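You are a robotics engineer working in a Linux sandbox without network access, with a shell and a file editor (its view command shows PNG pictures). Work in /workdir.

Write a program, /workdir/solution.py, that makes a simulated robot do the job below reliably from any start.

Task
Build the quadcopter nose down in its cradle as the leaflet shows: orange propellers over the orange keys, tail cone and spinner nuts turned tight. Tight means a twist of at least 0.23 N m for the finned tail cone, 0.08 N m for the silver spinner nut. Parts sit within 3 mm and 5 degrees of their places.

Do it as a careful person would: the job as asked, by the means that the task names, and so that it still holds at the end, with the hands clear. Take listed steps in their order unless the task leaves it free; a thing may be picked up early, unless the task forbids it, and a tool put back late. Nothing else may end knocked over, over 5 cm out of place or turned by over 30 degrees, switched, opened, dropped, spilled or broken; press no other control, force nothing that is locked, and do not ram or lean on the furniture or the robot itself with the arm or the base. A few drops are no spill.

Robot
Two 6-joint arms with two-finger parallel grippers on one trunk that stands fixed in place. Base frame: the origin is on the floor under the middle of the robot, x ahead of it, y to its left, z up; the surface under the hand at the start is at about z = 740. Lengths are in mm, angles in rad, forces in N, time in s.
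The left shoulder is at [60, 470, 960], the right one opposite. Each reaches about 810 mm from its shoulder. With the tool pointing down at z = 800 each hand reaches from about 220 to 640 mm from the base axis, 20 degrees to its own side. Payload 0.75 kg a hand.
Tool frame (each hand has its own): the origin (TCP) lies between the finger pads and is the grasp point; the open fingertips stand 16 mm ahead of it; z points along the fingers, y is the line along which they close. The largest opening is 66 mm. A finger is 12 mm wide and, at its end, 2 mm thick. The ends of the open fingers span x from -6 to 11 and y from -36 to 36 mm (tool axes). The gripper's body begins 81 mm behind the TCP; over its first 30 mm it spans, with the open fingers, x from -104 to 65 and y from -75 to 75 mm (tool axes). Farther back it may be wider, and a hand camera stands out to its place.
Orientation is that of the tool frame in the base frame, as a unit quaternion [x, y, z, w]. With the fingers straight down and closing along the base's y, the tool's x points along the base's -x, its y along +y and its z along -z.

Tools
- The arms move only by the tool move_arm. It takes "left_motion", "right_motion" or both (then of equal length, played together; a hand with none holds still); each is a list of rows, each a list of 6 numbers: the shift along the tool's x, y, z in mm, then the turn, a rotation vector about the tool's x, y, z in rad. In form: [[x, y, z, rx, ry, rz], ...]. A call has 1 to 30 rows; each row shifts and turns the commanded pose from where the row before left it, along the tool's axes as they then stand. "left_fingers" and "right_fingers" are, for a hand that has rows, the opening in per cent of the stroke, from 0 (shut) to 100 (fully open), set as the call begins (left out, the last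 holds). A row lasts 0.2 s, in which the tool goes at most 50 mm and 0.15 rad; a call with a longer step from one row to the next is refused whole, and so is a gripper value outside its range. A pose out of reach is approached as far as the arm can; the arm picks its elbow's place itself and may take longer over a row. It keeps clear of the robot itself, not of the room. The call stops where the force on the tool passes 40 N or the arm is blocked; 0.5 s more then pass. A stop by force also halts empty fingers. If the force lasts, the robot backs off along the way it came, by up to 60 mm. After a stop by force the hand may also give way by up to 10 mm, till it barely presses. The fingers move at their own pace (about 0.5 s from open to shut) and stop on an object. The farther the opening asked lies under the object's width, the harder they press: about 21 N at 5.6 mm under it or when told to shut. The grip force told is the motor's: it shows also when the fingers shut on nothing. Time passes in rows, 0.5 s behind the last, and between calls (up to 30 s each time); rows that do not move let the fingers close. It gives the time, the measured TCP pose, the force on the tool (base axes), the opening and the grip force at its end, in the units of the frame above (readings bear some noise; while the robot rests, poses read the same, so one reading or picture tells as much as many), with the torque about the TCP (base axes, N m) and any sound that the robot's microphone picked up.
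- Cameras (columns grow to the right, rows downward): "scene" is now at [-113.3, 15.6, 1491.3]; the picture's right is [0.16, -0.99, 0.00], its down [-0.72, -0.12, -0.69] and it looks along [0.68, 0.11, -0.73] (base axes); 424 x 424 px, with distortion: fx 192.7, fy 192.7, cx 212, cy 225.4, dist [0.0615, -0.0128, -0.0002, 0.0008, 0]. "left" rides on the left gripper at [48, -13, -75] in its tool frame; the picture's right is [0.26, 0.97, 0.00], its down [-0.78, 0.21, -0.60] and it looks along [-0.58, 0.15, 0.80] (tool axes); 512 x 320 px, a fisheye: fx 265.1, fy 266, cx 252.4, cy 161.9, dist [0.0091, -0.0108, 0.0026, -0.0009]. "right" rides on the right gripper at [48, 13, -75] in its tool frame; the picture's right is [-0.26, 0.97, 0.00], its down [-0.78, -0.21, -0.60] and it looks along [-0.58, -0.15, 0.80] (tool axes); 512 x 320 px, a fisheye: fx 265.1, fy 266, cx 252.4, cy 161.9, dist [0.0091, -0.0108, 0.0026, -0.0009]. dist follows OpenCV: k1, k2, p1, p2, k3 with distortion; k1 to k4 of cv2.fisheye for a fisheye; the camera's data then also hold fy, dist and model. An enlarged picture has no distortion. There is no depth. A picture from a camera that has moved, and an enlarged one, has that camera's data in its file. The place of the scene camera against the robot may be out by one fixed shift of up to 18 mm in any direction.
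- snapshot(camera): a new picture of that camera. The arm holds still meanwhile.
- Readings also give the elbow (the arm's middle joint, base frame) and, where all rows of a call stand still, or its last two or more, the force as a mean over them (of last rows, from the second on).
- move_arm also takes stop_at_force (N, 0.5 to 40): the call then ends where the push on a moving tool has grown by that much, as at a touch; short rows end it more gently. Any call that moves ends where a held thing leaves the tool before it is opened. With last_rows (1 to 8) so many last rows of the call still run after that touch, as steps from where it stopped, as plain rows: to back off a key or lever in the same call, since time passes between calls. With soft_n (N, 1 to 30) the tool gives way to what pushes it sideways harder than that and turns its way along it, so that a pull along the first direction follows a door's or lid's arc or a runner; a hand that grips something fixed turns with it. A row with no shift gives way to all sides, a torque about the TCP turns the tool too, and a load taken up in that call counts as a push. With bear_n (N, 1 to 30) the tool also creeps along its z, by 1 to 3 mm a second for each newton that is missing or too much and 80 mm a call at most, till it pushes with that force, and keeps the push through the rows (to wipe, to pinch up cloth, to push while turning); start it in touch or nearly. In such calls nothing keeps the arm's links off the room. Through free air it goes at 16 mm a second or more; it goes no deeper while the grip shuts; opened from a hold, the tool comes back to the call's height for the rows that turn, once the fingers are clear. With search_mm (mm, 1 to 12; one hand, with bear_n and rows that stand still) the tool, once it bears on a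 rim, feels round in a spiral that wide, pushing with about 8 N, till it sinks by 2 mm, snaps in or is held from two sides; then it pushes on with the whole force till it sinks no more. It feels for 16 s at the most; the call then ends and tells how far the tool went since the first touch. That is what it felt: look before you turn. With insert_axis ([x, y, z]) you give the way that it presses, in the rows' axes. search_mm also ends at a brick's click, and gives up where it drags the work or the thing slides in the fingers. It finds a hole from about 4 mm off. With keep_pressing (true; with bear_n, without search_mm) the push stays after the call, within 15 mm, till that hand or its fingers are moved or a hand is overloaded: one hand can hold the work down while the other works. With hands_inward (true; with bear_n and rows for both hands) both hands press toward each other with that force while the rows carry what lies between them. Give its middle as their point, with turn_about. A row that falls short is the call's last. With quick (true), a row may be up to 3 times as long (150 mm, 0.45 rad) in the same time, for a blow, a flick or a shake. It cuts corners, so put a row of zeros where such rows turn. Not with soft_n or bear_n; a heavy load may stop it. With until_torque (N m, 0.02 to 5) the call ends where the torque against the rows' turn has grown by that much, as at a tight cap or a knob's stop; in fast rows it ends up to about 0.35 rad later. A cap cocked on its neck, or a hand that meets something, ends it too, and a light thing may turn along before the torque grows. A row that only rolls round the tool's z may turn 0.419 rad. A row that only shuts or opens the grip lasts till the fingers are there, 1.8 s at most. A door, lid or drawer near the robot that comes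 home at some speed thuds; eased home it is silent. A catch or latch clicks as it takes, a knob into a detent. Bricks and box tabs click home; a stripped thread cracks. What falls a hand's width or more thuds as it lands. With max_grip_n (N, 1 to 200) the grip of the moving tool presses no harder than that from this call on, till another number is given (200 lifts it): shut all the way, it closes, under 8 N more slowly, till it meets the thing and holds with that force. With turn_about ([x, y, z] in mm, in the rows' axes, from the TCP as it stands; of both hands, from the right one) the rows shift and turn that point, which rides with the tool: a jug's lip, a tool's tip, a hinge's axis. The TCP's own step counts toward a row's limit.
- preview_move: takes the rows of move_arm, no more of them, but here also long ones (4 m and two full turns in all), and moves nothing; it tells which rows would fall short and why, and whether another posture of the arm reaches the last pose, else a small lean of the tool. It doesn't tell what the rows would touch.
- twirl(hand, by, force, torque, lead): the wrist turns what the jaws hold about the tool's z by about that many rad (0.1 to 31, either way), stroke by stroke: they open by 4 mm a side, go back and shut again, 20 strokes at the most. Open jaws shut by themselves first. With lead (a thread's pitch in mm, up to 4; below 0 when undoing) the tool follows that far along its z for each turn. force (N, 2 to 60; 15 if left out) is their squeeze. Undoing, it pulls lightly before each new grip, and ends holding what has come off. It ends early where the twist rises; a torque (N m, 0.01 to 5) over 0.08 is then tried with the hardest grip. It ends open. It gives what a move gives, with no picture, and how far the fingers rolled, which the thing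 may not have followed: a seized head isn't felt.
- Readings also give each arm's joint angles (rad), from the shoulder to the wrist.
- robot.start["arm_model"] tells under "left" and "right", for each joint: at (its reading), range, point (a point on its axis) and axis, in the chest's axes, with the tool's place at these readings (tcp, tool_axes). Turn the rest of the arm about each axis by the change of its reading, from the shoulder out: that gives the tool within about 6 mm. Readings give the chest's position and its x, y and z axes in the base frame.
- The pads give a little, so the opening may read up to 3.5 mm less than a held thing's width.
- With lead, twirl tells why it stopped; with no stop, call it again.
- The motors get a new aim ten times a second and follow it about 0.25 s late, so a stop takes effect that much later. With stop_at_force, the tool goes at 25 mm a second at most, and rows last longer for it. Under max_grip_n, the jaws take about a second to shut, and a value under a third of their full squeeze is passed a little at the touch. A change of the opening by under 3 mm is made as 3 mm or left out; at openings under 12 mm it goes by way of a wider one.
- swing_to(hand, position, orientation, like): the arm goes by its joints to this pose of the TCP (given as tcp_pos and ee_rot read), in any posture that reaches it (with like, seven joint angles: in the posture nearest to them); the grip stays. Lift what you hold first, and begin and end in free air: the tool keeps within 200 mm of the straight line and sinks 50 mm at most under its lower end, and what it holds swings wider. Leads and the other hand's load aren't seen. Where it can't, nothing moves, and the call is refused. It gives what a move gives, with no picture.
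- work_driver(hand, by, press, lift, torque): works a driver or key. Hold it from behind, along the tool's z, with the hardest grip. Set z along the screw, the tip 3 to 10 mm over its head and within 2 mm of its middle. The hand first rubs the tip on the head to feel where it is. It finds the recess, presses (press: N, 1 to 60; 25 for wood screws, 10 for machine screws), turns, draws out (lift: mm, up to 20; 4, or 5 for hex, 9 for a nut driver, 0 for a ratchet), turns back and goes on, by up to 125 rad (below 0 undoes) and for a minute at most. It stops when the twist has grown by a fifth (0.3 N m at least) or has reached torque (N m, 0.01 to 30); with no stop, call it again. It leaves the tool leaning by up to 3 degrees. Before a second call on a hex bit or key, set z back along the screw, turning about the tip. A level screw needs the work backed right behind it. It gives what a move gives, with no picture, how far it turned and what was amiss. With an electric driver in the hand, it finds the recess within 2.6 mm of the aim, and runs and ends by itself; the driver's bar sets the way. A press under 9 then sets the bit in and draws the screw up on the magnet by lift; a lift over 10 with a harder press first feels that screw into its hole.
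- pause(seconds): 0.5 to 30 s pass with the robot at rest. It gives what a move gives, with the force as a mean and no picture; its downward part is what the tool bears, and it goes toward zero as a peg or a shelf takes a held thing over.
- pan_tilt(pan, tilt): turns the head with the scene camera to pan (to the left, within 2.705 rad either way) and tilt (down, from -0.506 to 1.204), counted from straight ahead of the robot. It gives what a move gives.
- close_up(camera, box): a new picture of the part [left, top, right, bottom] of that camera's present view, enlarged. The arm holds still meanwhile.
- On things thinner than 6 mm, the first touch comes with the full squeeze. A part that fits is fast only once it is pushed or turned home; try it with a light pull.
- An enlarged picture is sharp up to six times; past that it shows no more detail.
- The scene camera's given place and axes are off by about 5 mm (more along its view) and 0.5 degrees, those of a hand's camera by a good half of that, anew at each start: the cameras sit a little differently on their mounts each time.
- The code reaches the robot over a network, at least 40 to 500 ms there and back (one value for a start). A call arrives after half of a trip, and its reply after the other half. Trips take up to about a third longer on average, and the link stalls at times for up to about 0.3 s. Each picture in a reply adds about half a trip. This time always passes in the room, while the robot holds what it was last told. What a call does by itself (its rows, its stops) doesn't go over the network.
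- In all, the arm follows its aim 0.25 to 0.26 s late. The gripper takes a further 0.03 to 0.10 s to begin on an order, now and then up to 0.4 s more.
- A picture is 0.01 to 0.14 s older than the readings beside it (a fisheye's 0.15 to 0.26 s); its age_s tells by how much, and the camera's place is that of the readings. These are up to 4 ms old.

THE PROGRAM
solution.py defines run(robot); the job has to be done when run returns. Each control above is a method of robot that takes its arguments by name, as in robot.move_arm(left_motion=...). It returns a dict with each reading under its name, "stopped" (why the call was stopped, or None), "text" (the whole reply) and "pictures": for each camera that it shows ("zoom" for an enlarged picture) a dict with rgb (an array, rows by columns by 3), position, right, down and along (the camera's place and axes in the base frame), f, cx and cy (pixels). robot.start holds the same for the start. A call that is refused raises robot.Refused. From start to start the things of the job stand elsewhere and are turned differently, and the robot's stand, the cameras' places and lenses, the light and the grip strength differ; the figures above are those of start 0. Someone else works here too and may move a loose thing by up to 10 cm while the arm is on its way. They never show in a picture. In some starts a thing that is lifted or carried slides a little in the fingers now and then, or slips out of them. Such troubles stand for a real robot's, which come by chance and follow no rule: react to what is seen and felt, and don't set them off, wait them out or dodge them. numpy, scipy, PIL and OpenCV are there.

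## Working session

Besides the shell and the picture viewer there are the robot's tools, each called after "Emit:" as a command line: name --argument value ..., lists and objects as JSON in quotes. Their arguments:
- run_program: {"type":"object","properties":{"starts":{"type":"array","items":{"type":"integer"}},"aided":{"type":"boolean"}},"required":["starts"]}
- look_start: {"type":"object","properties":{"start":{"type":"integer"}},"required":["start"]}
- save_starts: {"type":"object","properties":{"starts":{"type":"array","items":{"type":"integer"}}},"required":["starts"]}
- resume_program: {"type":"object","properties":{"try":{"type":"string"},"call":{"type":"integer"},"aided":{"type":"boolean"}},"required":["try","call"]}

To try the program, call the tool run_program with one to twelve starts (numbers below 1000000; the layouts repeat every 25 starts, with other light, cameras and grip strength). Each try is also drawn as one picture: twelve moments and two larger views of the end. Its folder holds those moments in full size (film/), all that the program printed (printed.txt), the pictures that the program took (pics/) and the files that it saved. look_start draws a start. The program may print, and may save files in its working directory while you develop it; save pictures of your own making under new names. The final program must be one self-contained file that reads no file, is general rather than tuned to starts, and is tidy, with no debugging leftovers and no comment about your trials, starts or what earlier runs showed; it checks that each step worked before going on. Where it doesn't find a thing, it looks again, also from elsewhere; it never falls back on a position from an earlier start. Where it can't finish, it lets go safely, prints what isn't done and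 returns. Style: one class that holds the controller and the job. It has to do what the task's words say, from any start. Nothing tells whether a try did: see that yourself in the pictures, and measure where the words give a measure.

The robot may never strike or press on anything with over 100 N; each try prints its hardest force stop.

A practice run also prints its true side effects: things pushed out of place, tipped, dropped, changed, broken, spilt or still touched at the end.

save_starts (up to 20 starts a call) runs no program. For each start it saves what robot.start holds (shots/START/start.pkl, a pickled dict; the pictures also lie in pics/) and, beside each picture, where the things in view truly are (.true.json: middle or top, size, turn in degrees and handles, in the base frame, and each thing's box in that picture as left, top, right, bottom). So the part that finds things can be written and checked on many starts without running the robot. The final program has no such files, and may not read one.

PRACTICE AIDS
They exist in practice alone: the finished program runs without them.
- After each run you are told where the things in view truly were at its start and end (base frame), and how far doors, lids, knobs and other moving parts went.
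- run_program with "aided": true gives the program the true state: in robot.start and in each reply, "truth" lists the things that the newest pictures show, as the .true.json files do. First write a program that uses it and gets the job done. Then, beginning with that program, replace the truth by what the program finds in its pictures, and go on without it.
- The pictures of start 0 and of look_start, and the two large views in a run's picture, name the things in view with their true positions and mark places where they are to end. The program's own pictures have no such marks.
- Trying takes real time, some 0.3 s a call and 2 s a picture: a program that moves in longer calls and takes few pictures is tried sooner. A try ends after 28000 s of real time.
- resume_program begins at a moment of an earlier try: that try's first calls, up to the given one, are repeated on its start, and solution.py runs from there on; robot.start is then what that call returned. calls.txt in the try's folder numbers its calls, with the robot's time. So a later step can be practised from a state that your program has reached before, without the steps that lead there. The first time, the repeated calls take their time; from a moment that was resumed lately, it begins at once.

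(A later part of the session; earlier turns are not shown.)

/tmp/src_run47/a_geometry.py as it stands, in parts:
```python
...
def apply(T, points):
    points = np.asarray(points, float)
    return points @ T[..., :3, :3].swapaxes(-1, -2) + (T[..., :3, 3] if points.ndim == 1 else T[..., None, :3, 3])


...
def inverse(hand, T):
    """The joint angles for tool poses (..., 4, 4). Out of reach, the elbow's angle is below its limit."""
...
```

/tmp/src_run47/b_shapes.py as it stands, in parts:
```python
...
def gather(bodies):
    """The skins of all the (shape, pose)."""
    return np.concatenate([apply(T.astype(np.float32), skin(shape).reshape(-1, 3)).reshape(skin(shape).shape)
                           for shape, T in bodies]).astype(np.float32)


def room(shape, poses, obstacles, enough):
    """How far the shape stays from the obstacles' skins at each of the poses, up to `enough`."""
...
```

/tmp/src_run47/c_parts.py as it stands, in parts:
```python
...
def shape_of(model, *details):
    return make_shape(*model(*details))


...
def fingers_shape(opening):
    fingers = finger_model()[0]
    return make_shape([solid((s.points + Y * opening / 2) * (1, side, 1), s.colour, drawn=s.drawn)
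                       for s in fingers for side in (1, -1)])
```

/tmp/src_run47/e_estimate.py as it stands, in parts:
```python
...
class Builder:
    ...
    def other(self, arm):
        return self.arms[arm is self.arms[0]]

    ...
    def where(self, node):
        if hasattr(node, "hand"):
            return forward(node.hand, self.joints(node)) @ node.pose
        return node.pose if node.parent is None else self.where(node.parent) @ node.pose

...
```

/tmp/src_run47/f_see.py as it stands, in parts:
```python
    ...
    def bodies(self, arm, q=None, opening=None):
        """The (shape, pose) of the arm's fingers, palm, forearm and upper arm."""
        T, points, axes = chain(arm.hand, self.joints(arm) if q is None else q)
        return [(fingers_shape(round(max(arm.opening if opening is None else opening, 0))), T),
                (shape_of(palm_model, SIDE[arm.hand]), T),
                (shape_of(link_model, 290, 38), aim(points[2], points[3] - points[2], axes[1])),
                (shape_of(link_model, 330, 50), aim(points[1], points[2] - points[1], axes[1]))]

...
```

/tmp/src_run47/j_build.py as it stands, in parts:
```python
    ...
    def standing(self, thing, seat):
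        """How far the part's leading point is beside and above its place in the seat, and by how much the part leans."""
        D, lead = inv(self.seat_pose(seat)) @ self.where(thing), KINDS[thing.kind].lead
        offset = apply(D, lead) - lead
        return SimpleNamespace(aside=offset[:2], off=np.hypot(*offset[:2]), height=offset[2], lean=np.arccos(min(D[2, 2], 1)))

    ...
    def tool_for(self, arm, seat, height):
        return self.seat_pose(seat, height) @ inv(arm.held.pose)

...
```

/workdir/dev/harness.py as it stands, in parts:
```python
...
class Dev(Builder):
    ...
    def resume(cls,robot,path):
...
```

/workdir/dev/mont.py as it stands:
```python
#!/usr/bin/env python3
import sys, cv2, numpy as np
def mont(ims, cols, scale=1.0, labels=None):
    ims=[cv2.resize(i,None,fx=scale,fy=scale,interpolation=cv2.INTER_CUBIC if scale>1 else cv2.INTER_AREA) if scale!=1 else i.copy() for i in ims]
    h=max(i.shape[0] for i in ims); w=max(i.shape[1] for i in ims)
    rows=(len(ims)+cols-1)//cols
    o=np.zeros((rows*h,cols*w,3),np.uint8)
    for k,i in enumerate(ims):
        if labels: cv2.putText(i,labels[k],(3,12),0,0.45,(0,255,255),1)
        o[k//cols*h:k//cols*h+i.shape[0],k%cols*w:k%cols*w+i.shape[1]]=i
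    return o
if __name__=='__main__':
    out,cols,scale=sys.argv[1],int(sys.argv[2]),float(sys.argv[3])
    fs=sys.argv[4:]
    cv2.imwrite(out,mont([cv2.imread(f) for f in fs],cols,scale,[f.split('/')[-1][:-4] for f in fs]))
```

```bash
cd /workdir; for s in 20 21 13 23; do echo "=== $s"; grep -n "pack\|lower\|fetch\|SETBACK\|TEXT" runs/047_start$s/log.txt | grep -v "oriented\|  fit \| scan " | awk '/SEAT 13/{p=1} p' | cut -d: -f2- | cut -c1-150 | head -$([ $s = 20 ] && echo 42 || echo 36); done
```

```text
=== 20
[632s cpu73 c518] SEAT 13 pack [488.12 106.71 853.52]
[640s cpu74 c521] pick_for pack [2.25 0.68] [0.1  0.96] [ inf 1.96]
[654s cpu74 c529] grip pack width 30.4 29.0 [ 0.4   0.13  0.09 -0.07 -0.1  -0.19]
[656s cpu75 c531] fetch right 1.0890200739689884 False
[676s cpu76 c543] lined pack [-1.65 -3.67 94.38] rot [-0.39 -0.25  0.05] [-2.1, -2.4, -1.2] 29.0
[681s cpu76 c551]    land pack [-0.25 -1.2  75.64] rot [-0.7  -0.04 -0.16] [2.2, 2.7, -1.9] 29.0
[683s cpu76 c553]    land pack [-0.13 -0.54 74.14] rot [-0.12 -0.05 -0.18] [-0.7, -0.6, 0.3] 29.0
[686s cpu76 c555]    lower left 0.9 lag 0.9
[686s cpu77 c561] sunk pack [ 0.15 -0.96 65.19] rot [-0.01  0.05 -0.19] [-0.1, 1.1, 0.3] 29.0
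[696s cpu77 c568]    lower left 2.6 lag 7.7
[696s cpu77 c574] sunk pack [ 0.41 -1.31 38.02] rot [-0.51 -0.01 -0.23] [-1.7, -1.1, 6.6] 29.0
[702s cpu77 c578]    lower left 4.0 lag 8.8
[702s cpu78 c584] sunk pack [ 0.46 -1.16 38.69] rot [-0.29 -0.1  -0.24] [-3.4, -2.8, 2.7] 29.0
[707s cpu78 c587]    lower left 7.1 lag 9.4
[707s cpu79 c593] sunk pack [ 0.46 -1.18 42.03] rot [-0.31 -0.48 -0.27] [2.5, 2.5, -1.0] 29.0
[714s cpu79 c598]    lower left 4.1 lag 7.8
[714s cpu79 c604] sunk pack [ 0.84 -1.22 39.12] rot [-0.21 -0.58 -0.09] [2.2, -2.0, 8.6] 29.0
[717s cpu79 c605] SETBACK RuntimeError('the pack jams') push_in:2273 < fit:2288 < install:2612 < install:80 < advance:2692
[728s cpu80 c620] SEAT 13 pack [488.81 106.46 853.03]
[728s cpu80 c620] fetch right 1.105713526006154 False
[750s cpu82 c636] lined pack [ 1.73 -1.7  89.58] rot [ 0.47  0.39 -0.06] [-0.5, -1.1, -0.8] 29.0
[755s cpu82 c644]    land pack [ 0.63  0.77 73.2 ] rot [0.27 0.38 0.31] [7.3, 6.2, -1.0] 29.0
[757s cpu82 c646]    land pack [-0.37 -1.94 76.58] rot [-0.23  0.07  0.02] [7.1, 7.0, -1.2] 29.0
[760s cpu82 c648]    land pack [ 0.75 -0.38 78.3 ] rot [-0.2  -0.35 -0.21] [4.3, 3.6, -0.7] 29.0
[762s cpu82 c650]    land pack [-0.01  0.27 74.15] rot [-0.01 -0.13 -0.13] [1.3, 0.8, -0.8] 29.0
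[766s cpu82 c654]    lower left 4.1 lag 7.4
[766s cpu83 c660] sunk pack [ 1.29 -1.25 68.96] rot [ 0.01 -1.13 -0.21] [-0.2, -2.6, 4.9] 29.0
[776s cpu84 c675]    land pack [ 0.38 -0.62 78.97] rot [-0.12 -0.13 -0.12] [6.1, 5.9, -0.9] 29.0
[781s cpu84 c679]    lower left -0.6 lag 1.9
[781s cpu85 c685] sunk pack [-0.12 -0.92 64.81] rot [-0.55 -0.32 -0.21] [1.9, 1.2, -1.3] 29.0
[787s cpu85 c688]    lower left 23.9 lag 10.1
[787s cpu85 c694] sunk pack [ 0.8  -1.01 58.9 ] rot [-1.18 -0.85 -0.07] [-0.9, -0.2, -0.3] 29.0
[792s cpu85 c697]    lower left 22.2 lag 9.4
[792s cpu86 c703] sunk pack [ 0.93 -0.84 52.31] rot [-0.01 -0.61 -0.1 ] [-2.0, -3.5, 2.5] 29.0
[802s cpu86 c709]    lower left 6.5 lag 7.2
[802s cpu86 c715] sunk pack [ 1.06 -1.1  41.2 ] rot [-0.07 -0.47 -0.  ] [-5.5, -7.2, 4.1] 29.0
[808s cpu86 c719]    lower left 6.8 lag 7.4
[808s cpu87 c725] sunk pack [ 1.22 -0.92 41.68] rot [-0.32 -0.62  0.27] [1.9, -0.3, 2.0] 29.0
[812s cpu87 c726] SETBACK RuntimeError('the pack jams') push_in:2273 < fit:2288 < install:2612 < install:80 < advance:2692
[823s cpu88 c740] SEAT 13 pack [488.56 106.44 853.54]
[823s cpu88 c740] fetch right 1.4799744142619071 False
[841s cpu89 c753] lined pack [ 2.59 -2.8  90.41] rot [ 0.11  0.88 -0.4 ] [-2.8, -2.3, -0.5] 29.0
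=== 21
[908s cpu75 c573] SEAT 13 pack [543.04  51.62 854.37]
[918s cpu76 c576] pick_for pack [3.33 0.05] [0.29 1.38] [ inf 2.39]
[935s cpu77 c584] grip pack width 30.4 28.8 [-0.02  0.48  0.2  -0.33 -0.23  0.17]
[937s cpu77 c586] fetch right 1.1946143692782765 False
[957s cpu78 c597] lined pack [-3.24  2.61 92.81] rot [-0.1   0.28 -0.12] [1.1, -0.2, 0.1] 28.8
[967s cpu78 c605]    land pack [-0.08  1.02 72.67] rot [ 0.08 -0.08  0.11] [0.3, 0.5, 0.6] 28.8
[970s cpu78 c607]    land pack [ 0.09  0.68 73.17] rot [0.32 0.03 0.12] [8.7, 5.8, -0.4] 28.8
[978s cpu78 c613]    lower left -1.5 lag 4.5
[978s cpu79 c619] sunk pack [ 0.58  0.42 63.27] rot [0.06 0.48 0.11] [4.3, 2.5, -2.0] 28.8
[984s cpu79 c620]    lower left 30.2 lag 6.9
[984s cpu79 c626] sunk pack [-0.14 -0.14 63.34] rot [-0.14  1.02  0.25] [4.0, 2.6, -0.6] 28.8
[999s cpu79 c632]    lower left 12.3 lag 8.8
[999s cpu80 c638] sunk pack [-0.82 -0.77 46.31] rot [-0.35  0.93  0.04] [-0.2, -1.4, 8.0] 28.8
[1009s cpu80 c641]    lower left 12.0 lag 10.0
[1009s cpu81 c647] sunk pack [-0.87 -0.91 45.86] rot [-0.19  0.5   0.02] [-9.5, -7.1, 6.1] 28.8
[1017s cpu81 c649]    lower left 13.1 lag 6.5
[1017s cpu81 c655] sunk pack [-0.72 -0.66 47.8 ] rot [-0.12  0.51 -0.22] [0.4, 1.6, -1.9] 28.8
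[1023s cpu81 c656] SETBACK RuntimeError('the pack jams') push_in:2273 < fit:2288 < install:2612 < install:80 < advance:2692
[1034s cpu82 c670] SEAT 13 pack [543.61  51.39 854.75]
[1034s cpu82 c670] fetch right 1.2331663576657745 False
[1057s cpu83 c680] lined pack [-2.21 -4.49 87.39] rot [-2.18  0.27 -0.58] [-3.9, -2.8, -1.2] 28.8
[1066s cpu83 c687]    land pack [-2.63 -0.06 78.39] rot [ 0.09  0.15 -0.55] [7.1, 4.0, -0.1] 28.8
[1070s cpu83 c689]    land pack [ 0.4  -0.07 72.89] rot [ 0.02 -0.03  0.27] [6.1, 4.2, -0.7] 28.8
[1072s cpu83 c691]    lower left 0.0 lag 0.7
[1072s cpu84 c696] sunk pack [ 0.83 -0.33 63.19] rot [-0.02 -0.18  0.19] [7.3, 4.5, -1.9] 28.8
[1086s cpu84 c702]    lower left 9.7 lag 9.1
[1086s cpu85 c707] sunk pack [ 0.53  0.01 39.32] rot [-0.22 -0.04  0.36] [-0.4, 0.2, 0.1] 28.8
[1095s cpu85 c710]    lower left 9.8 lag 9.8
[1095s cpu85 c715] sunk pack [-0.77 -1.03 39.23] rot [-0.19  1.33  0.21] [5.0, 3.6, -1.4] 28.8
[1104s cpu85 c718]    lower left 8.2 lag 7.8
[1104s cpu86 c723] sunk pack [-0.84 -0.48 37.63] rot [0.21 0.21 0.01] [1.5, 0.1, 1.7] 28.8
[1112s cpu86 c726]    lower left 8.4 lag 8.0
[1112s cpu87 c731] sunk pack [-0.5  -0.85 38.56] rot [-0.12  0.43  0.2 ] [4.8, 3.9, 2.9] 28.8
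[1118s cpu87 c732] SETBACK RuntimeError('the pack jams') push_in:2273 < fit:2288 < install:2612 < install:80 < advance:2692
[1136s cpu87 c749] SEAT 13 pack [543.19  51.04 854.62]
[1136s cpu87 c749] fetch right 0.9551377951409022 False
=== 13
[773s cpu89 c577] SEAT 13 pack [544.02  45.5  854.71]
[779s cpu90 c579] pick_for pack [ inf 0.03] [0.36 1.2 ] [ inf 8.22]
[794s cpu90 c587] grip pack width 30.4 28.9 [ 0.45 -0.37  0.7   0.19  0.33  0.29]
[797s cpu90 c590] fetch right 1.549605055078921 False
[808s cpu91 c601] lined pack [-0.1   1.13 90.74] rot [-0.36 -0.13  0.53] [-4.9, -2.8, -0.6] 28.9
[813s cpu92 c609]    land pack [-0.15 -0.02 72.07] rot [0.1  0.14 0.1 ] [7.1, 5.8, -1.3] 28.9
[817s cpu92 c612]    lower left -1.8 lag 0.0
[817s cpu92 c618] sunk pack [-0.63 -0.64 63.21] rot [ 0.23  0.22 -0.49] [8.1, 4.9, -1.5] 28.9
[828s cpu93 c625]    lower left 5.3 lag 8.8
[828s cpu93 c631] sunk pack [ 1.39 -4.83 39.87] rot [-4.98 -2.02  1.67] [6.1, 3.2, -0.4] 28.9
[837s cpu93 c635]    lower left 5.7 lag 8.0
[837s cpu94 c641] sunk pack [ 0.09 -2.35 39.4 ] rot [-0.43  0.22  0.08] [1.7, -0.6, 4.0] 29.2
[843s cpu94 c645]    lower left 4.6 lag 7.8
[843s cpu95 c651] sunk pack [ 0.16 -2.99 38.88] rot [-1.33 -0.05 -0.59] [7.7, 4.0, 0.3] 29.2
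[851s cpu95 c655]    lower left 5.1 lag 7.1
[851s cpu95 c661] sunk pack [ 0.95 -3.02 39.6 ] rot [-1.31 -1.2   0.92] [2.7, 2.5, 1.4] 29.2
[855s cpu95 c662] SETBACK RuntimeError('the pack jams') push_in:2273 < fit:2288 < install:2612 < install:80 < advance:2692
[881s cpu96 c681] SEAT 13 pack [544.21  45.82 854.61]
[881s cpu96 c681] fetch right inf False
[898s cpu99 c686]    lower left 0.3 lag 0.0
[909s cpu99 c692] pick_for pack [0.23 0.5 ] [0.29 1.1 ] [2.24 2.72]
[921s cpu100 c700] grip pack width 30.4 28.9 [ 0.59  0.22  0.14  0.35 -0.2   0.08]
[922s cpu100 c702] fetch left 0.5878260651040089 False
[940s cpu101 c713] lined pack [ 0.6   1.88 84.06] rot [0.95 1.6  0.37] [-0.5, 0.8, -0.8] 28.9
[945s cpu102 c720]    land pack [-0.19  0.32 75.31] rot [-0.32  0.05 -0.1 ] [1.9, -0.4, 0.8] 28.9
[948s cpu102 c723]    lower left -0.5 lag 0.0
[948s cpu102 c728] sunk pack [-0.63  0.22 63.38] rot [-0.33  0.14 -0.15] [1.2, -0.8, 0.5] 28.9
[960s cpu102 c736]    lower left 4.9 lag 6.7
[960s cpu103 c741] sunk pack [-0.03 -0.   29.74] rot [-0.91  0.07 -0.55] [0.9, -1.4, 5.0] 28.9
[973s cpu103 c749] gauge True pack [-0.18  0.25  0.22] rot [ 0.07 -0.31  0.07]
[1001s cpu107 c762] fetch right inf False
[1012s cpu108 c769]    lower left 1.8 lag 4.3
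[1042s cpu109 c787] fetch left 0.32744807504578904 False
[1067s cpu111 c813]    lower left 0.6 lag 0.3
[1074s cpu112 c824]    lower left 1.3 lag 7.4
[1095s cpu114 c840] SETBACK RuntimeError('the cone is not where it was') pick_for:2092 < fetch:2129 < fit:2285 < install:2612 < install:80 < advance:2
=== 23
[578s cpu65 c460] SEAT 13 pack [497.39  96.13 854.13]
[587s cpu67 c463] pick_for pack [ inf 3.13] [0.12 0.85] [ inf 6.06]
[601s cpu67 c470] grip pack width 39.7 40.7 [ 1.74  0.86 -0.01 -0.04  0.19 -0.46]
[603s cpu68 c472] fetch right 1.2190953680914647 True
[611s cpu68 c477]    lower left 0.4 lag 1.1
[622s cpu69 c483] pick_for pack [0.06 0.02] [0.12 0.85] [0.36  inf]
[631s cpu69 c491] grip pack width 30.4 28.9 [ 0.29  0.23 -0.38  0.01  0.05 -0.46]
[632s cpu69 c493] fetch left 0.11443376221783073 False
[651s cpu71 c507] lined pack [ 2.27 -0.98 90.62] rot [0.26 0.34 0.34] [-1.7, 1.9, -0.9] 28.9
[654s cpu71 c513]    land pack [ 1.34  0.38 70.16] rot [ 0.24 -0.35 -0.13] [5.0, -6.5, 0.2] 28.9
[656s cpu71 c515]    land pack [ 1.26  0.87 72.89] rot [ 0.13 -0.23 -0.06] [5.9, -5.6, 0.6] 28.9
[658s cpu71 c517]    land pack [ 0.77  1.13 75.38] rot [ 0.22 -0.12 -0.14] [2.1, -2.0, -0.8] 28.9
[660s cpu71 c519]    land pack [ 1.06  0.82 75.06] rot [ 0.11 -0.12 -0.12] [2.1, -2.4, -0.3] 28.9
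[663s cpu71 c522]    lower left -0.7 lag 0.7
[663s cpu71 c526] sunk pack [ 0.41 -0.75 64.01] rot [ 0.05 -0.26 -0.59] [5.8, -5.9, 0.5] 28.9
[670s cpu71 c531]    lower left 15.0 lag 10.2
[670s cpu72 c535] sunk pack [ 0.53 -0.29 44.73] rot [-0.41  0.01  0.51] [5.8, -5.8, -1.2] 28.9
[675s cpu72 c539]    lower left 21.6 lag 10.5
[675s cpu72 c543] sunk pack [-0.5  -1.31 50.71] rot [-0.6   0.65 -0.15] [0.3, -0.8, 0.8] 28.9
[680s cpu72 c547]    lower left 36.0 lag 10.2
[680s cpu73 c551] sunk pack [-0.68 -1.15 65.79] rot [-0.48  0.31 -0.61] [0.5, -1.1, 0.0] 28.9
[690s cpu73 c559]    lower left 28.2 lag 8.2
[690s cpu73 c563] sunk pack [-0.6  -0.5  58.08] rot [0.12 0.12 0.39] [3.6, -3.1, 0.2] 28.9
[692s cpu73 c564] SETBACK RuntimeError('the pack jams') push_in:2273 < fit:2288 < install:2612 < install:80 < advance:2692
[702s cpu74 c578] SEAT 13 pack [497.45  95.83 854.34]
[702s cpu74 c578] fetch left 0.1129362555771378 False
[712s cpu75 c588] lined pack [-1.8   0.17 92.08] rot [-0.22  0.26  0.05] [-2.0, 2.6, -1.9] 28.9
[715s cpu75 c596]    land pack [-0.41 -0.47 73.02] rot [ 0.12 -0.    0.11] [5.7, -5.7, 1.9] 28.9
[717s cpu75 c598]    land pack [-0.4  -0.01 73.93] rot [-0.01 -0.04 -0.23] [5.6, -6.1, 0.2] 28.9
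[720s cpu75 c601]    lower left -1.2 lag 0.0
[720s cpu76 c607] sunk pack [-0.06  0.57 63.13] rot [ 0.3   0.14 -0.05] [5.0, -4.9, -0.4] 28.9
[730s cpu76 c615]    lower left -0.4 lag 2.6
[730s cpu76 c621] sunk pack [ 0.44  0.31 29.38] rot [0.12 0.28 0.9 ] [5.7, -4.5, 0.2] 28.9
[739s cpu77 c629] gauge True pack [-0.06 -0.35  0.61] rot [-0.29 -0.35 -0.31]
[760s cpu78 c641] fetch right 0.9372374172914216 False
[786s cpu80 c667]    lower left 3.8 lag 6.6
```

```bash
cd /workdir; cat src/i_handle.py
```

```text
    # ---- handling

    def reach(self, arm, T, opening=None):
        """Travels to a pose of the tool; the other arm makes way if need be."""
        goal, other = inverse(arm.hand, T), self.other(arm)
        body = gather(self.bodies(other))
        if other.held is None and self.clearance(arm, goal[None], body, 30, STROKE, self.load(arm), floor=0) < 30:
            self.park(other)
        for care in CARES:
            if self.travel(arm, goal, opening, care):
                return
            if other.held is None:
                self.park(other)
        raise Setback(f"the {arm.hand} arm finds no way")

    def grip(self, arm, thing, turn, number):
        """Closes in on the part under the eye of the hand's camera, and shuts the fingers on it."""
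        grasps = grasps_of(thing.kind)
        grasp, width = grasps.poses[turn, number], grasps.widths[number]
        point = np.array([PAD_X, 0, FINGERTIP - grasps.depths[number]])
        planned = self.where(thing) @ grasp
        self.reach(arm, planned @ shift(0, 0, -45), min(width + SPARE, STROKE))
        for back in (16, 0):
            if self.look(arm.camera, thing, slack=spread(4, 6)) is False and back:
                thing.sure = False
                raise Setback(f"the {thing.kind} is not where it was")
            if len(KINDS[thing.kind].turns) > 12:      # a round part shows no heading
                thing.pose = thing.pose @ pose(rz(gap(self.where(thing), planned @ inv(grasp))[5]))
            if stride(gap(planned, self.where(thing) @ grasp) * (1, 1, 1, 0.2, 0.2, 0.2)) > 8:
                raise Setback(f"the {thing.kind} has moved")
            self.slide(arm, self.where(thing) @ grasp @ shift(0, 0, -back))
        if not any(self.settle(arm, self.where(thing) @ grasp, point, within) for within in (1, 2.2, 4)):
            raise Setback(f"the fingers do not come round the {thing.kind}")
        self.set_fingers(arm, 0)
        self.say('grip', thing.kind, 'width', width, arm.opening, gap(self.where(thing) @ grasp, self.where(arm)) * (1, 1, 1, 57, 57, 57))  # DEV
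        if not -5.5 < arm.opening - width < 4:
            self.set_fingers(arm, min(max(width, arm.opening) + SPARE, STROKE))
            thing.sure = False
            raise Setback(f"the fingers missed the {thing.kind}")
        arm.contact, arm.loose = point, grasps.costs[number] >= LOOSE

    def take_along(self, arm, thing):
        """From now on the part rides with the hand, the point where it is gripped midway between the fingers."""
        self.attach(thing, arm)
        arm.held, arm.grip_width, contact = thing, arm.opening, apply(inv(thing.pose), arm.contact)
        A = adjoint(pose(thing.pose[:3, :3].T, contact))
        self.loosen(thing, A @ spread((0.7, 2, 0.7), (2, 3, 2)) @ A.T)

    @staticmethod
    def slip(arm):
        """How the held part may have slid and swivelled in the fingers."""
        A = adjoint(inv(arm.held.pose) @ pose(p=arm.contact))
        return A @ spread((3, 1.5, 3), (7, 10, 7) if arm.loose else (3, 10, 3)) @ A.T

    @staticmethod
    def check_grip(arm):
        if arm.opening < arm.grip_width - 3:
            raise Setback(f"the {arm.held.kind} has slipped out")

    def check_hold(self, arm):
        """Makes sure that the part is still between the fingers, and sees how."""
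        self.check_grip(arm)
        return self.look(arm.camera, arm.held, slack=self.slip(arm))

    def let_go(self, arm):
        self.attach(arm.held, None)
        self.loosen(arm.held, spread(1, 2))
        arm.held = None
        self.set_fingers(arm, min(arm.grip_width + SPARE, STROKE))

    def back_off(self, arm, by=45):
        self.slide(arm, self.where(arm) @ shift(0, 0, -by), 12)

    def lift(self, arm):
        """Takes the hand straight up; from under something, it first goes aside."""
        start, obstacles, best = self.where(arm), self.obstacles(arm), -np.inf
        for aside in np.vstack([0 * Z, *(circle(far, 0, 16) for far in (25, 55, 90))]):
            way = np.vstack([np.linspace(5 * Z, 5 * Z + aside, 10), np.linspace(aside + 10 * Z, aside + LIFT * Z, 8)])
            q = inverse(arm.hand, pose(p=way) @ start)
            if np.isfinite(self.strain(arm, q, GIVE)).all():
                spare = self.clearance(arm, q, obstacles, 4, arm.opening, self.load(arm))
                straight = not aside.any() and spare.min() > min(spare[0], 2) - 1
                worth = np.inf if straight else spare.min() + spare.mean() - 0.004 * np.linalg.norm(aside)
                if worth > best and spare.min() > min(spare[0], 2) - 3:
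                    best, corners = worth, way[[0, 9, -1] if aside.any() else [-1]]
                if straight:
                    break
        if best == -np.inf:
            self.nudge(arm, LIFT * Z, 10)
            return self.anchor(arm)
        for corner in corners:
            self.slide(arm, pose(p=corner) @ start, 10 if best == np.inf else 5)

    def lower(self, arm, point, level, patience=6.5):
        """Lowers a point that rides with the tool to a level, unless it lags behind the aim by `patience`."""
        height, lag = apply(self.where(arm), point)[2] - level, 0
        while height > 1 and lag < patience:
            by = np.clip(height / 2, min(max(height, 2), 3), 6)
            self.nudge(arm, -by * Z, 1 + int(by / 2.5))
            before, height = height, apply(self.where(arm), point)[2] - level
            lag = max(0, 0.9 * lag + by - (before - height))
        self.say(f'   lower left {height:.1f} lag {lag:.1f}')  # DEV

    def pick(self, thing, side, turn, number):
        arm = self.arms[side]
        self.grip(arm, thing, turn, number)
        self.take_along(arm, thing)
        self.lift(arm)
        self.check_hold(arm)

    def put_down(self, arm, place):
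        thing = arm.held
        self.reach(arm, shift(0, 0, LIFT) @ place @ inv(thing.pose))
        self.check_hold(arm)
        self.slide(arm, shift(0, 0, 6) @ place @ inv(thing.pose), 6)
        lowest = apply(self.where(thing), thing.shape.corners)[:, 2].argmin()
        self.lower(arm, apply(thing.pose, thing.shape.corners[lowest]), apply(place, thing.shape.corners)[:, 2].min() - 0.7, 4)
        self.let_go(arm)
        self.back_off(arm)
        thing.sure = bool(self.look(arm.camera, thing, slack=spread(4, 6), least=0.6))

    def hand_over(self, giver, plan):
        taker, thing = self.other(giver), giver.held
        self.reach(giver, forward(giver.hand, plan.posture))
        self.check_hold(giver)
        if self.inspect(thing, [taker], taker, 1.0, slack=self.slip(giver)) is False:
            raise Setback(f"the {thing.kind} is not seen in the hand")
        self.grip(taker, thing, plan.turn, plan.number)
        self.take_along(taker, thing)
        giver.held = None
        self.set_fingers(giver, min(giver.grip_width + SPARE, STROKE))
        self.back_off(giver)
        self.look(giver.camera, thing, slack=self.slip(taker))
        self.check_hold(taker)

    def holder(self, thing):
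        return next((arm for arm in self.arms if arm.held is thing), None)

    def pick_for(self, thing, final, relay):
        """Picks the part up with the grasp from which the whole way costs least, given each grasp's `final` cost."""
        grasps = grasps_of(thing.kind)
        rough = self.pick_costs(thing, fine=0) + np.minimum(final, final.min() + 5)[:, None]
        arm = self.arms[rough.min((1, 2)).argmin()] if np.isfinite(rough).any() else self.nearest_arm(self.middle(thing))
        self.make_way(self.other(arm), self.middle(thing))
        if self.inspect(thing, [arm], within=1.0, slack=spread(4, 6)) is False:
            thing.sure = False
            raise Setback(f"the {thing.kind} is not where it was")
        self.weigh_down(thing)
        picks = self.pick_costs(thing)
        if np.isinf(picks.min()):
            raise Setback(f"no hand gets at the {thing.kind}")
        picks += self.rng.uniform(0, 0.2 + 0.5 * self.setbacks, picks.shape)
        totals = picks + final[:, None]
        for side, arm in enumerate(self.arms):
            order = np.argsort(picks[side].min(0))
            for number in order[:9:2] if totals.min() > picks[side].min() + final[1 - side].min() + 3 else ():
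                turn = picks[side, :, number].argmin()
                if np.isfinite(picks[side, turn, number]):
                    swap = self.exchange(arm, thing, grasps.poses[turn, number], grasps.widths[number], final[1 - side])
                    totals[side, turn, number] = min(totals[side, turn, number], picks[side, turn, number] + swap.cost + 2)
        if totals.min() > picks.min() + final.min() + 8:
            totals = np.minimum(totals, picks + np.minimum(relay().costs, 50)[:, None])
        self.say('pick_for', thing.kind, picks.min((1, 2)), final.min(1), totals.min((1, 2)))  # DEV
        self.pick(thing, *np.unravel_index(totals.argmin(), totals.shape))

    def swap_hands(self, arm, costs):
        """Plans the best handover, given the costs of each arm's grasps; if none leads on, any that changes the grasp."""
        thing, onward = arm.held, costs[self.arms.index(self.other(arm))]
        swap = self.exchange(arm, thing, inv(thing.pose), arm.grip_width, onward)
        if np.isinf(swap.cost):
            swap = self.exchange(arm, thing, inv(thing.pose), arm.grip_width, self.rng.uniform(15, 17, len(onward)))
        return swap

    def fetch(self, thing, seat):
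        """Gets the part into a hand that can fit it as it holds it; by way of the other hand or the table, if need be.

        Gives the arm, and turns the seat the way round that suits it."""
        final = self.seat_costs(thing, seat)
        if np.isinf(final.min()):
            raise Setback(f"no hand reaches the seat of the {thing.kind}")
        relay = functools.cache(lambda: self.relay(thing, final, self.obstacles(but=[thing])))
        for tried in range(8):
            if self.holder(thing) is None:
                self.pick_for(thing, final, relay)
            arm = self.holder(thing)
            cost, spin = self.best_spin(arm, seat)
            self.say('fetch', arm.hand, cost, arm.loose)  # DEV
            if cost < final.min() + 5 + 2 * tried and not arm.loose:
                seat.pose = seat.pose @ spin
                return arm
            swap = self.swap_hands(arm, final)
            cost, place = self.best_place(arm, relay()) if swap.cost > final.min() + 8 else (np.inf, None)
            self.say('  swap', swap.cost, 'relay', cost)  # DEV
            if cost < swap.cost:
                self.put_down(arm, place)
            elif np.isfinite(swap.cost):
                self.hand_over(arm, swap)
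        raise Setback(f"no way is found to hold the {thing.kind} for its seat")

    def move_aside(self, thing, obstacles):
        """Puts the part where it will be well to hand among those obstacles."""
        self.say('move_aside', thing.kind, self.middle(thing))  # DEV
        relay = self.relay(thing, np.tile(np.where(grasps_of(thing.kind).costs < LOOSE, 0, 4), (2, 1)), obstacles)
        if self.holder(thing) is None:
            self.pick_for(thing, np.minimum(relay.costs, 50), lambda: relay)
        for _ in range(4):
            arm = self.holder(thing)
            cost, place = self.best_place(arm, relay)
            if np.isfinite(cost):
                return self.put_down(arm, place)
            if np.isfinite((swap := self.swap_hands(arm, relay.costs)).cost):
                self.hand_over(arm, swap)
        raise Setback(f"no place is found for the {thing.kind}")
```

```bash
cd /workdir; sed -n '526,552p' runs/047_start23/calls.txt | cut -c1-260; ls runs/047_start20/ runs/047_start20/pics | head -30
```

```text
526 663.9 s close_up
527 665.2 s move_arm
528 666.4 s move_arm
529 667.6 s move_arm
530 668.8 s move_arm
531 670.0 s move_arm
532 670.0 s close_up
533 670.2 s close_up
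534 670.4 s close_up
535 670.5 s close_up
536 671.6 s move_arm
537 672.8 s move_arm
538 674.0 s move_arm
539 675.1 s move_arm
540 675.2 s close_up
541 675.4 s close_up
542 675.6 s close_up
543 675.8 s close_up
544 677.0 s move_arm
545 678.2 s move_arm
546 679.4 s move_arm
547 680.5 s move_arm
548 680.7 s close_up
549 680.8 s close_up
550 681.0 s close_up
551 681.2 s close_up
552 682.3 s move_arm
runs/047_start20/:
calls.txt
ck_fail.pkl
ck_s1.pkl
ck_s2.pkl
ck_s3.pkl
ck_s4.pkl
ck_s5.pkl
ck_t1.pkl
ck_t2.pkl
ck_t3.pkl
ck_t4.pkl
ck_t5.pkl
ck_t6.pkl
ck_t7.pkl
film
film.png
fits
log.pkl
log.txt
moves.pkl
pics
printed.txt
solution.py

runs/047_start20/pics:
000_left.json
000_left.png
000_right.json
000_right.png
```

```bash
cd /workdir; grep -n "c5[6-7][0-9]\]" runs/047_start20/log.txt | grep fit | cut -c1-120; grep "c62[5-9]\]\|c63[01]\]" runs/047_start13/log.txt | cut -c1-120; cat dev/fits.py
```

```text
438:[686s cpu77 c560]   fit 293 scene pack q0.84 n116 d0.1/0.1 r0.1
440:[686s cpu77 c561]   fit 294 scene fuselage q0.82 n226 d0.4/0.5 r0.1
443:[696s cpu77 c569]   fit 295 left pack q0.87 n244 d0.0/1.0 r0.4
445:[696s cpu77 c570]   fit 296 left fuselage q0.83 n316 d0.7/0.1 r0.6
446:[696s cpu77 c571]   fit 297 right pack q0.75 n250 d0.0/0.6 r0.1
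448:[696s cpu77 c572]   fit 298 right fuselage q0.72 n122 d0.6/0.2 r0.4
449:[696s cpu77 c573]   fit 299 scene pack q0.80 n71 d0.2/1.4 r0.1
451:[696s cpu77 c574]   fit 300 scene fuselage q0.83 n199 d0.7/0.8 r0.1
454:[702s cpu77 c579]   fit 301 left pack q0.86 n248 d0.4/1.1 r0.3
[828s cpu93 c625]    lower left 5.3 lag 8.8
[828s cpu93 c626]   fit 303 left pack q0.87 n251 d0.4/-0.3 r0.2
[828s cpu93 c626]    oriented pack True
[828s cpu93 c627]   fit 304 left fuselage q0.80 n291 d0.4/0.1 r0.2
[828s cpu93 c628]   fit 305 right pack q0.79 n252 d0.1/0.2 r0.1
[828s cpu93 c628]    oriented pack True
[828s cpu93 c629]   fit 306 right fuselage q0.81 n123 d0.1/0.3 r0.3
[828s cpu93 c630]   fit 307 scene pack q0.82 n46 d0.6/0.8 r4.1
[828s cpu93 c630]    oriented pack None
[828s cpu93 c631]   fit 308 scene fuselage q0.75 n183 d0.2/0.0 r0.0
[828s cpu93 c631] sunk pack [ 1.39 -4.83 39.87] rot [-4.98 -2.02  1.67] [6.1, 3.2, -0.4] 28.9
import sys,glob,cv2
from mont import mont
d=glob.glob(f'/workdir/runs/{int(sys.argv[1].split(":")[0]):03d}_start{(sys.argv[1].split(":")+["*"])[1]}')[0]
ix=[]
for a in sys.argv[4:]:
    p=list(map(int,a.split('-'))); ix+=range(p[0],p[-1]+1)
cv2.imwrite('/workdir/v/a.png',mont([cv2.resize(cv2.imread(f'{d}/fits/{i}.jpg'),(512,512)) for i in ix],int(sys.argv[2]),float(sys.argv[3])))
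```

```bash
cd /workdir/dev; python3 fits.py 47:20 3 0.8 295-300; cp ../v/a.png ../v/b.png; python3 fits.py 47:13 3 0.8 303-308
```

```text
(no output)
```

View /workdir/v/b.png

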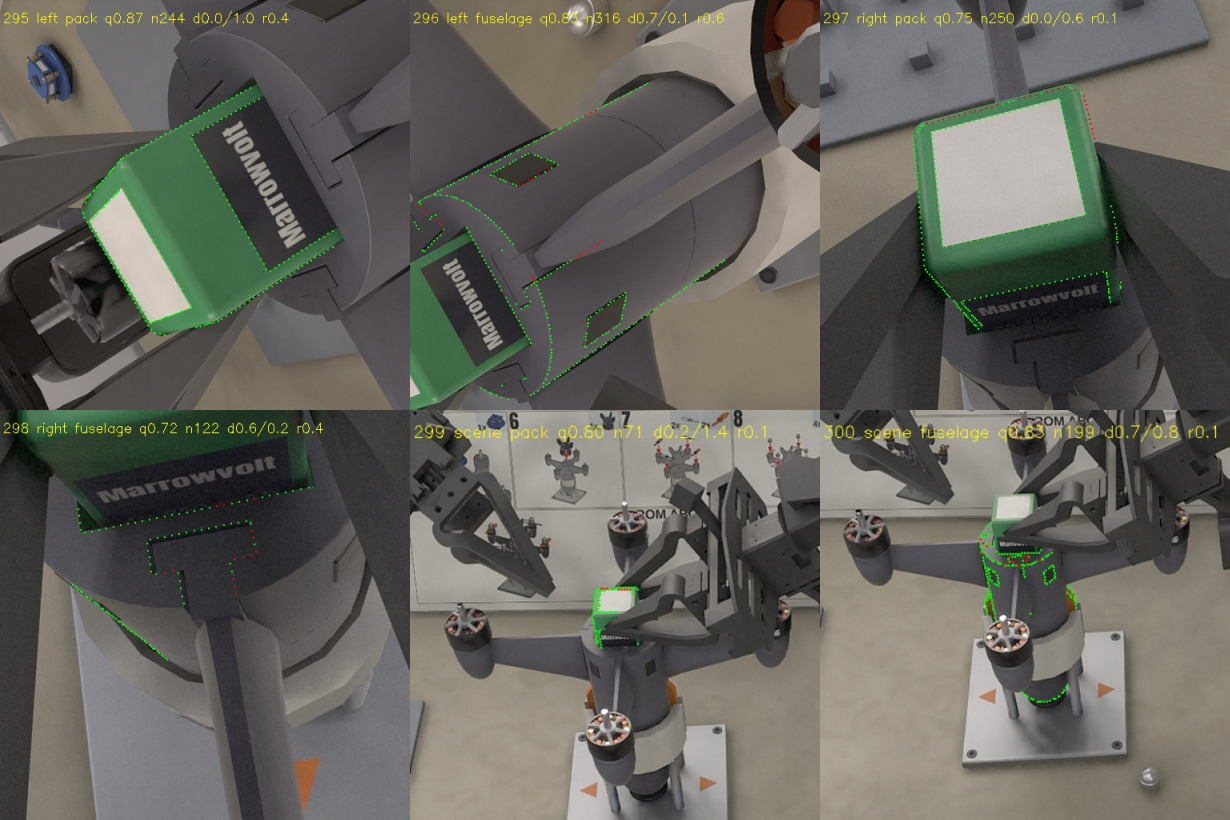

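View /workdir/v/a.png

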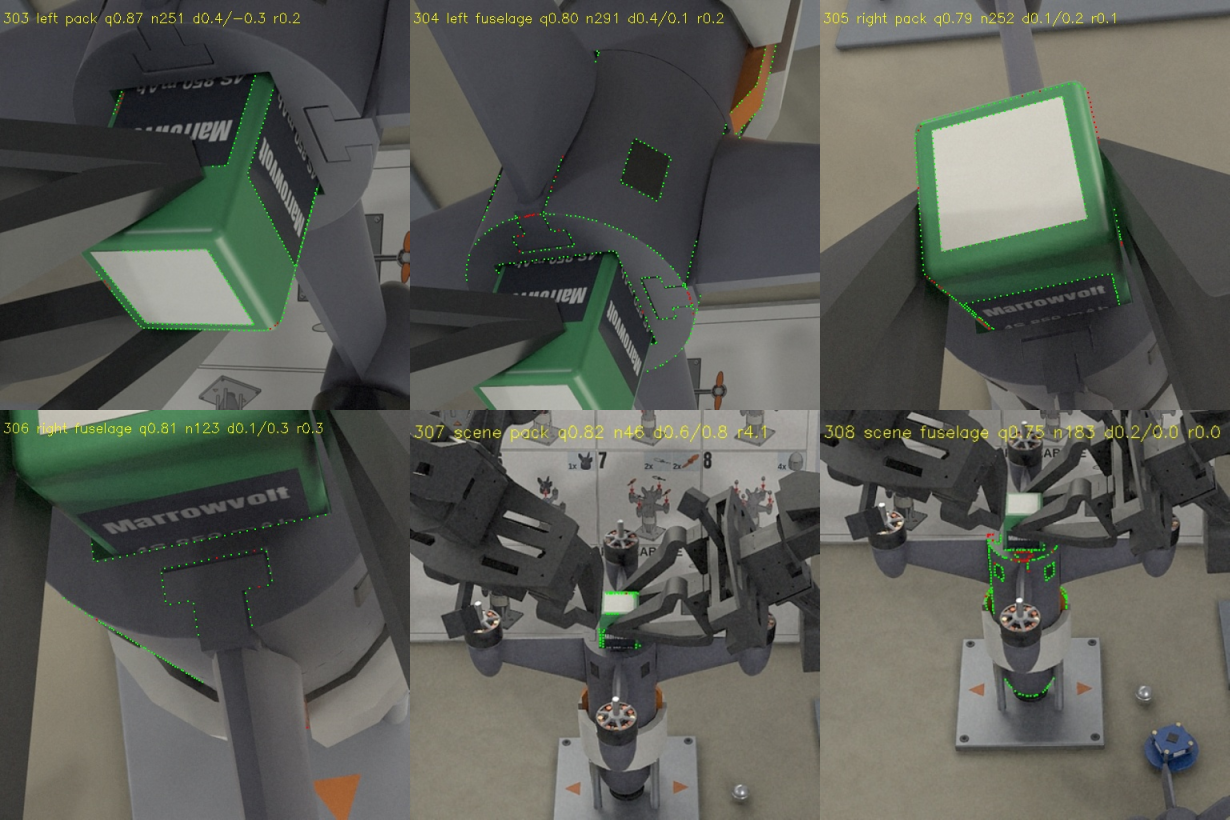

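```bash
cd /workdir; sed -n 1,60p src/h_plan.py; cd dev; export OPENBLAS_NUM_THREADS=1; cat > t40.py <<'E'
from harness import *
for path in sys.argv[1:]:
    b=Dev.resume(None,path); arm=[a for a in b.arms if a.held][0]; th=arm.held
    seat=[s for s in b.seats if s.kind==th.kind and not s.done][0]
    G=inv(th.pose); print(path,arm.hand,'grasp pt',apply(G,arm.contact),'tilt',np.degrees(np.arccos(-b.where(arm)[2,2])),'z',b.where(arm)[:3,2],'h',b.standing(th,seat).height)
    for h in (40,38,35,30):
        T=b.tool_for(arm,seat,h); out=[]
        for name,sh in (('fing',fingers_shape(29)),('palm',shape_of(palm_model,SIDE[arm.hand]))):
            for t in b.things:
                if t is not th:
                    c=room(sh,T[None],gather([(t.shape,b.where(t))]),25)[0]
                    if c<25: out.append(f'{name}-{t.kind} {c:.1f}')
            c=room(sh,T[None],gather(b.bodies(b.other(arm))),40)[0]
            if c<40: out.append(f'{name}-other {c:.1f}')
        print(h,out,inverse(arm.hand,T))
E
python3 t40.py ../runs/047_start20/ck_t2.pkl ../runs/047_start20/ck_t3.pkl ../runs/047_start13/ck_t2.pkl ../runs/047_start21/ck_t4.pkl ../runs/047_start23/ck_t1.pkl; grep -h "sunk pack" ../runs/04[45]_*/log.txt | awk '{print $4,$5,$6,$7,$8,$9,$10}' | tr '\n' ';' | cut -c1-1500
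```

```text
    # ---- planning grasps

    @staticmethod
    def pivoting(kind, grasps, poses):
        """A cost for the torque about the closing line that the part's weight has at these poses of it."""
        lever = np.cross(grasps[..., :3, 1], KINDS[kind].weight - apply(grasps, (PAD_X, 0, 10)))
        return np.abs((lever * poses[..., 2, :3]).sum(-1)) / 25

    def hold_costs(self, arm, tools, widths, rise, obstacles, fine=5):
        """What it costs to close or open the fingers at these poses, to back off from them and to rise by `rise`.

        The `fine` is added where room or reach barely suffice."""
        heights = np.linspace(rise, 0, int(np.ceil(rise / 20)), endpoint=False)
        stations = inverse(arm.hand, np.array([*(tools @ shift(0, 0, -back) for back in (0, 20, 45)),
                                               *(shift(0, 0, height) @ tools for height in heights)]))
        strains, widths = self.strain(arm, stations, GIVE), np.broadcast_to(widths, len(tools))
        barely = np.isinf(self.strain(arm, stations)).any(0)
        cost = 0.6 * strains[0] + 0.4 * strains.max(0) + np.interp(tools[:, 2, 2], (-1, 0, 1), (0, 0.6, 3.5))
        cost[np.abs(stations - stations[0]).max((0, 2)) > 1.2] = np.inf
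        for width, (q, needed) in itertools.product(np.unique(widths), zip(stations, (0.5, 3, 6, *(0.5 + heights / 15).clip(0, 4)))):
            i = np.flatnonzero(np.isfinite(cost) & (widths == width))
            if len(i):
                spare = self.clearance(arm, q[i], obstacles, 7, min(width + SPARE, STROKE))
                cost[i] += np.where(spare > needed / 2 - 1, 1.5 * (1 - spare / 7) ** 2, np.inf)
                barely[i] |= spare < needed
        return cost + fine * barely

    def options(self, thing, poses, obstacles, rise=LIFT, fine=5):
        """The costs (arms, poses, turns, grasps of a sector) of holding the part at each of the poses."""
        grasps, poses = grasps_of(thing.kind), poses[:, None, None]
        tools = poses @ grasps.poses
        widths = np.broadcast_to(grasps.widths, tools.shape[:3]).ravel()
        costs = [self.hold_costs(arm, tools.reshape(-1, 4, 4), widths, rise, obstacles, fine) for arm in self.arms]
        return np.reshape(costs, (2, *tools.shape[:3])) + self.pivoting(thing.kind, grasps.poses, poses)

    def pick_costs(self, thing, obstacles=None, fine=5):
        """The costs (arms, turns, grasps of a sector) of picking the part up."""
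        obstacles = self.obstacles(but=[thing]) if obstacles is None else obstacles
        return self.options(thing, self.where(thing)[None], obstacles, fine=fine)[:, 0] + grasps_of(thing.kind).costs

    def seat_costs(self, thing, seat):
        """The costs (arms, grasps of a sector) of fitting the part."""
        part, costs = KINDS[thing.kind], grasps_of(thing.kind).costs
        poses = self.seat_pose(seat, part.drop) @ pose(rz(np.arange(part.spins // len(part.turns)) * 2 * np.pi / part.spins))
        holds = self.options(thing, poses, self.obstacles(but=[thing]), part.stroke - part.drop + part.hover)
        return np.where(costs < LOOSE, holds.min((1, 2)) + costs, np.inf)

    def free_places(self, thing, count, obstacles):
        """Poses in which the part would rest on the table or the tray, apart from all else and mostly between the arms."""
        spots = self.ground(np.c_[self.rng.uniform(245, 600, 2000), self.rng.normal(0, 220, 2000)])
        part, reach = KINDS[thing.kind], thing.shape.radius
        around = np.vstack([obstacles[:, 0], self.obstacles(but=[thing])[:, 0]])
        around = around[around[:, 2] > TABLE + TRAY[2] + 3]
        level = np.all([self.ground(spots + aside)[:, 2] == spots[:, 2] for aside in circle(reach + 6, 0, 8)], axis=0)
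        apart = cdist(spots[:, :2], around[:, :2]).min(1)
        spots = spots[level & (apart > reach + 22) & self.on_table(spots, reach + 30)][:count]
        rests = np.array([resting(thing.kind, down) for down in part.rests[:part.stable]])
        return pose(rz(self.rng.uniform(0, 2 * np.pi, len(spots))), spots) @ self.rng.choice(rests, len(spots))

    def relay(self, thing, final, obstacles):
../runs/047_start20/ck_t2.pkl right grasp pt [ 1.81  0.   49.67] tilt 60.17301541880581 z [-0.01  0.87 -0.5 ] h 37.97727712112692
40 ['fing-fuselage 11.9', 'fing-wing 16.0', 'fing-wing 11.1', 'fing-wing 12.3', 'fing-wing 20.9', 'fing-other 32.8', 'palm-wing 12.4'] [0.74 1.01 0.63 0.97 0.92 1.93]
38 ['fing-fuselage 10.0', 'fing-wing 14.0', 'fing-wing 9.2', 'fing-wing 10.3', 'fing-wing 20.0', 'fing-other 31.8', 'palm-wing 12.1'] [0.74 1.02 0.64 0.97 0.92 1.92]
35 ['fing-fuselage 7.2', 'fing-wing 11.1', 'fing-wing 6.5', 'fing-wing 7.4', 'fing-wing 18.6', 'fing-other 30.3', 'palm-wing 11.5'] [0.74 1.02 0.64 0.98 0.91 1.91]
30 ['fing-fuselage 2.8', 'fing-wing 9.6', 'fing-wing 2.6', 'fing-wing 2.9', 'fing-wing 16.4', 'fing-other 31.4', 'palm-wing 7.2'] [0.74 1.02 0.65 0.98 0.9  1.9 ]
../runs/047_start20/ck_t3.pkl right grasp pt [ 2.26  0.15 49.69] tilt 60.92744951896367 z [-0.03  0.87 -0.49] h 49.04088442205091
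40 ['fing-fuselage 12.0', 'fing-wing 15.6', 'fing-wing 11.5', 'fing-wing 12.5', 'fing-wing 20.4', 'palm-wing 11.4'] [0.74 1.04 0.59 0.97 0.94 1.93]
38 ['fing-fuselage 10.2', 'fing-wing 13.6', 'fing-wing 9.5', 'fing-wing 10.5', 'fing-wing 19.6', 'palm-wing 11.1'] [0.74 1.04 0.6  0.97 0.93 1.93]
35 ['fing-fuselage 7.5', 'fing-wing 10.7', 'fing-wing 6.5', 'fing-wing 7.5', 'fing-wing 18.2', 'palm-wing 9.5'] [0.74 1.04 0.61 0.98 0.93 1.92]
30 ['fing-fuselage 2.8', 'fing-wing 9.7', 'fing-wing 2.6', 'fing-wing 2.9', 'fing-wing 16.1', 'palm-wing 5.1'] [0.74 1.04 0.62 0.99 0.92 1.9 ]
../runs/047_start13/ck_t2.pkl right grasp pt [ 2.56  0.33 48.87] tilt 59.09647616266967 z [ 0.    0.86 -0.51] h 44.38900980175049
40 ['fing-fuselage 9.4', 'fing-wing 9.1', 'fing-wing 15.4', 'fing-wing 13.4', 'fing-wing 19.4', 'palm-wing 12.2'] [0.61 1.05 0.55 0.95 1.05 2.01]
38 ['fing-fuselage 7.8', 'fing-wing 7.2', 'fing-wing 13.4', 'fing-wing 11.4', 'fing-wing 18.5', 'palm-wing 11.8'] [0.61 1.05 0.55 0.95 1.04 2.  ]
35 ['fing-fuselage 5.5', 'fing-wing 5.1', 'fing-wing 10.5', 'fing-wing 8.5', 'fing-wing 17.2', 'palm-wing 11.3'] [0.61 1.05 0.56 0.96 1.04 2.  ]
30 ['fing-fuselage 0.6', 'fing-wing 1.5', 'fing-wing 8.4', 'fing-wing 3.6', 'fing-wing 15.1', 'palm-wing 9.2'] [0.61 1.05 0.57 0.96 1.03 1.98]
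../runs/047_start21/ck_t4.pkl right grasp pt [ 0.82 -0.31 59.77] tilt 66.24869675415594 z [-0.02  0.92 -0.4 ] h 38.01724393038171
40 ['fing-fuselage 22.4', 'fing-wing 23.1', 'fing-wing 22.3', 'fing-wing 23.3', 'palm-wing 12.9'] [0.59 1.02 0.66 1.14 1.01 1.73]
38 ['fing-fuselage 20.4', 'fing-wing 21.1', 'fing-wing 24.3', 'fing-wing 21.7', 'fing-wing 21.3', 'palm-wing 12.7'] [0.59 1.02 0.66 1.15 1.   1.72]
35 ['fing-fuselage 17.6', 'fing-wing 18.1', 'fing-wing 23.1', 'fing-wing 19.3', 'fing-wing 18.3', 'palm-wing 10.5'] [0.59 1.02 0.67 1.15 1.   1.71]
30 ['fing-fuselage 12.7', 'fing-wing 13.1', 'fing-wing 21.1', 'fing-wing 14.3', 'fing-wing 13.3', 'palm-wing 6.0'] [0.59 1.02 0.67 1.16 0.99 1.7 ]
../runs/047_start23/ck_t1.pkl left grasp pt [-0.07  0.1  49.33] tilt 15.142177071569323 z [ 0.26  0.   -0.97] h 95.49660445268864
40 ['fing-fuselage 11.4', 'fing-wing 19.4', 'fing-wing 19.2', 'fing-wing 11.6', 'fing-wing 11.5'] [ 0.77  0.69  0.9  -0.18  1.36  0.8 ]
38 ['fing-fuselage 9.7', 'fing-wing 18.3', 'fing-wing 17.4', 'fing-wing 9.9', 'fing-wing 9.6', 'palm-other 39.3'] [ 0.77  0.69  0.91 -0.18  1.36  0.8 ]
35 ['fing-fuselage 7.2', 'fing-wing 16.6', 'fing-wing 14.9', 'fing-wing 7.6', 'fing-wing 7.1', 'palm-other 37.9'] [ 0.77  0.69  0.92 -0.18  1.35  0.81]
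30 ['fing-fuselage 2.9', 'fing-wing 13.8', 'fing-wing 13.6', 'fing-wing 3.0', 'fing-wing 4.0', 'palm-other 35.1'] [ 0.77  0.69  0.93 -0.18  1.33  0.81]
sunk pack [-0.34 -0.1 62.6 ] rot;sunk pack [-0.12 -0.34 32.84] rot [-0.01;sunk pack [ 0.17 -0.43 63.96] rot;sunk pack [-0.01 -0.76 33.45] rot [-0.17;sunk pack [-0.14 0.53 62.94] rot [;sunk pack [ 1.01 0.61 33.09] rot;sunk pack [-0.19 0.78 64.08] rot [;sunk pack [ 0.46 0.6 24.92] rot;sunk pack [ 0.51 -1.12 63.57] rot;sunk pack [ 0.03 -0.84 24.89] rot;sunk pack [ 0.67 -0.31 63.91] rot;sunk pack [ 0.54 -0.72 25.7 ];sunk pack [ 0.07 -0.25 61.89] rot;sunk pack [ 0.03 -0.55 33.51] rot;sunk pack [ 0.71 0.18 60.64] rot;sunk pack [ 0.79 0.08 33.97] rot;sunk pack [-0.09 0.22 60.98] rot [;sunk pack [-0.05 -1.49 20.67] rot [-0.85;
```

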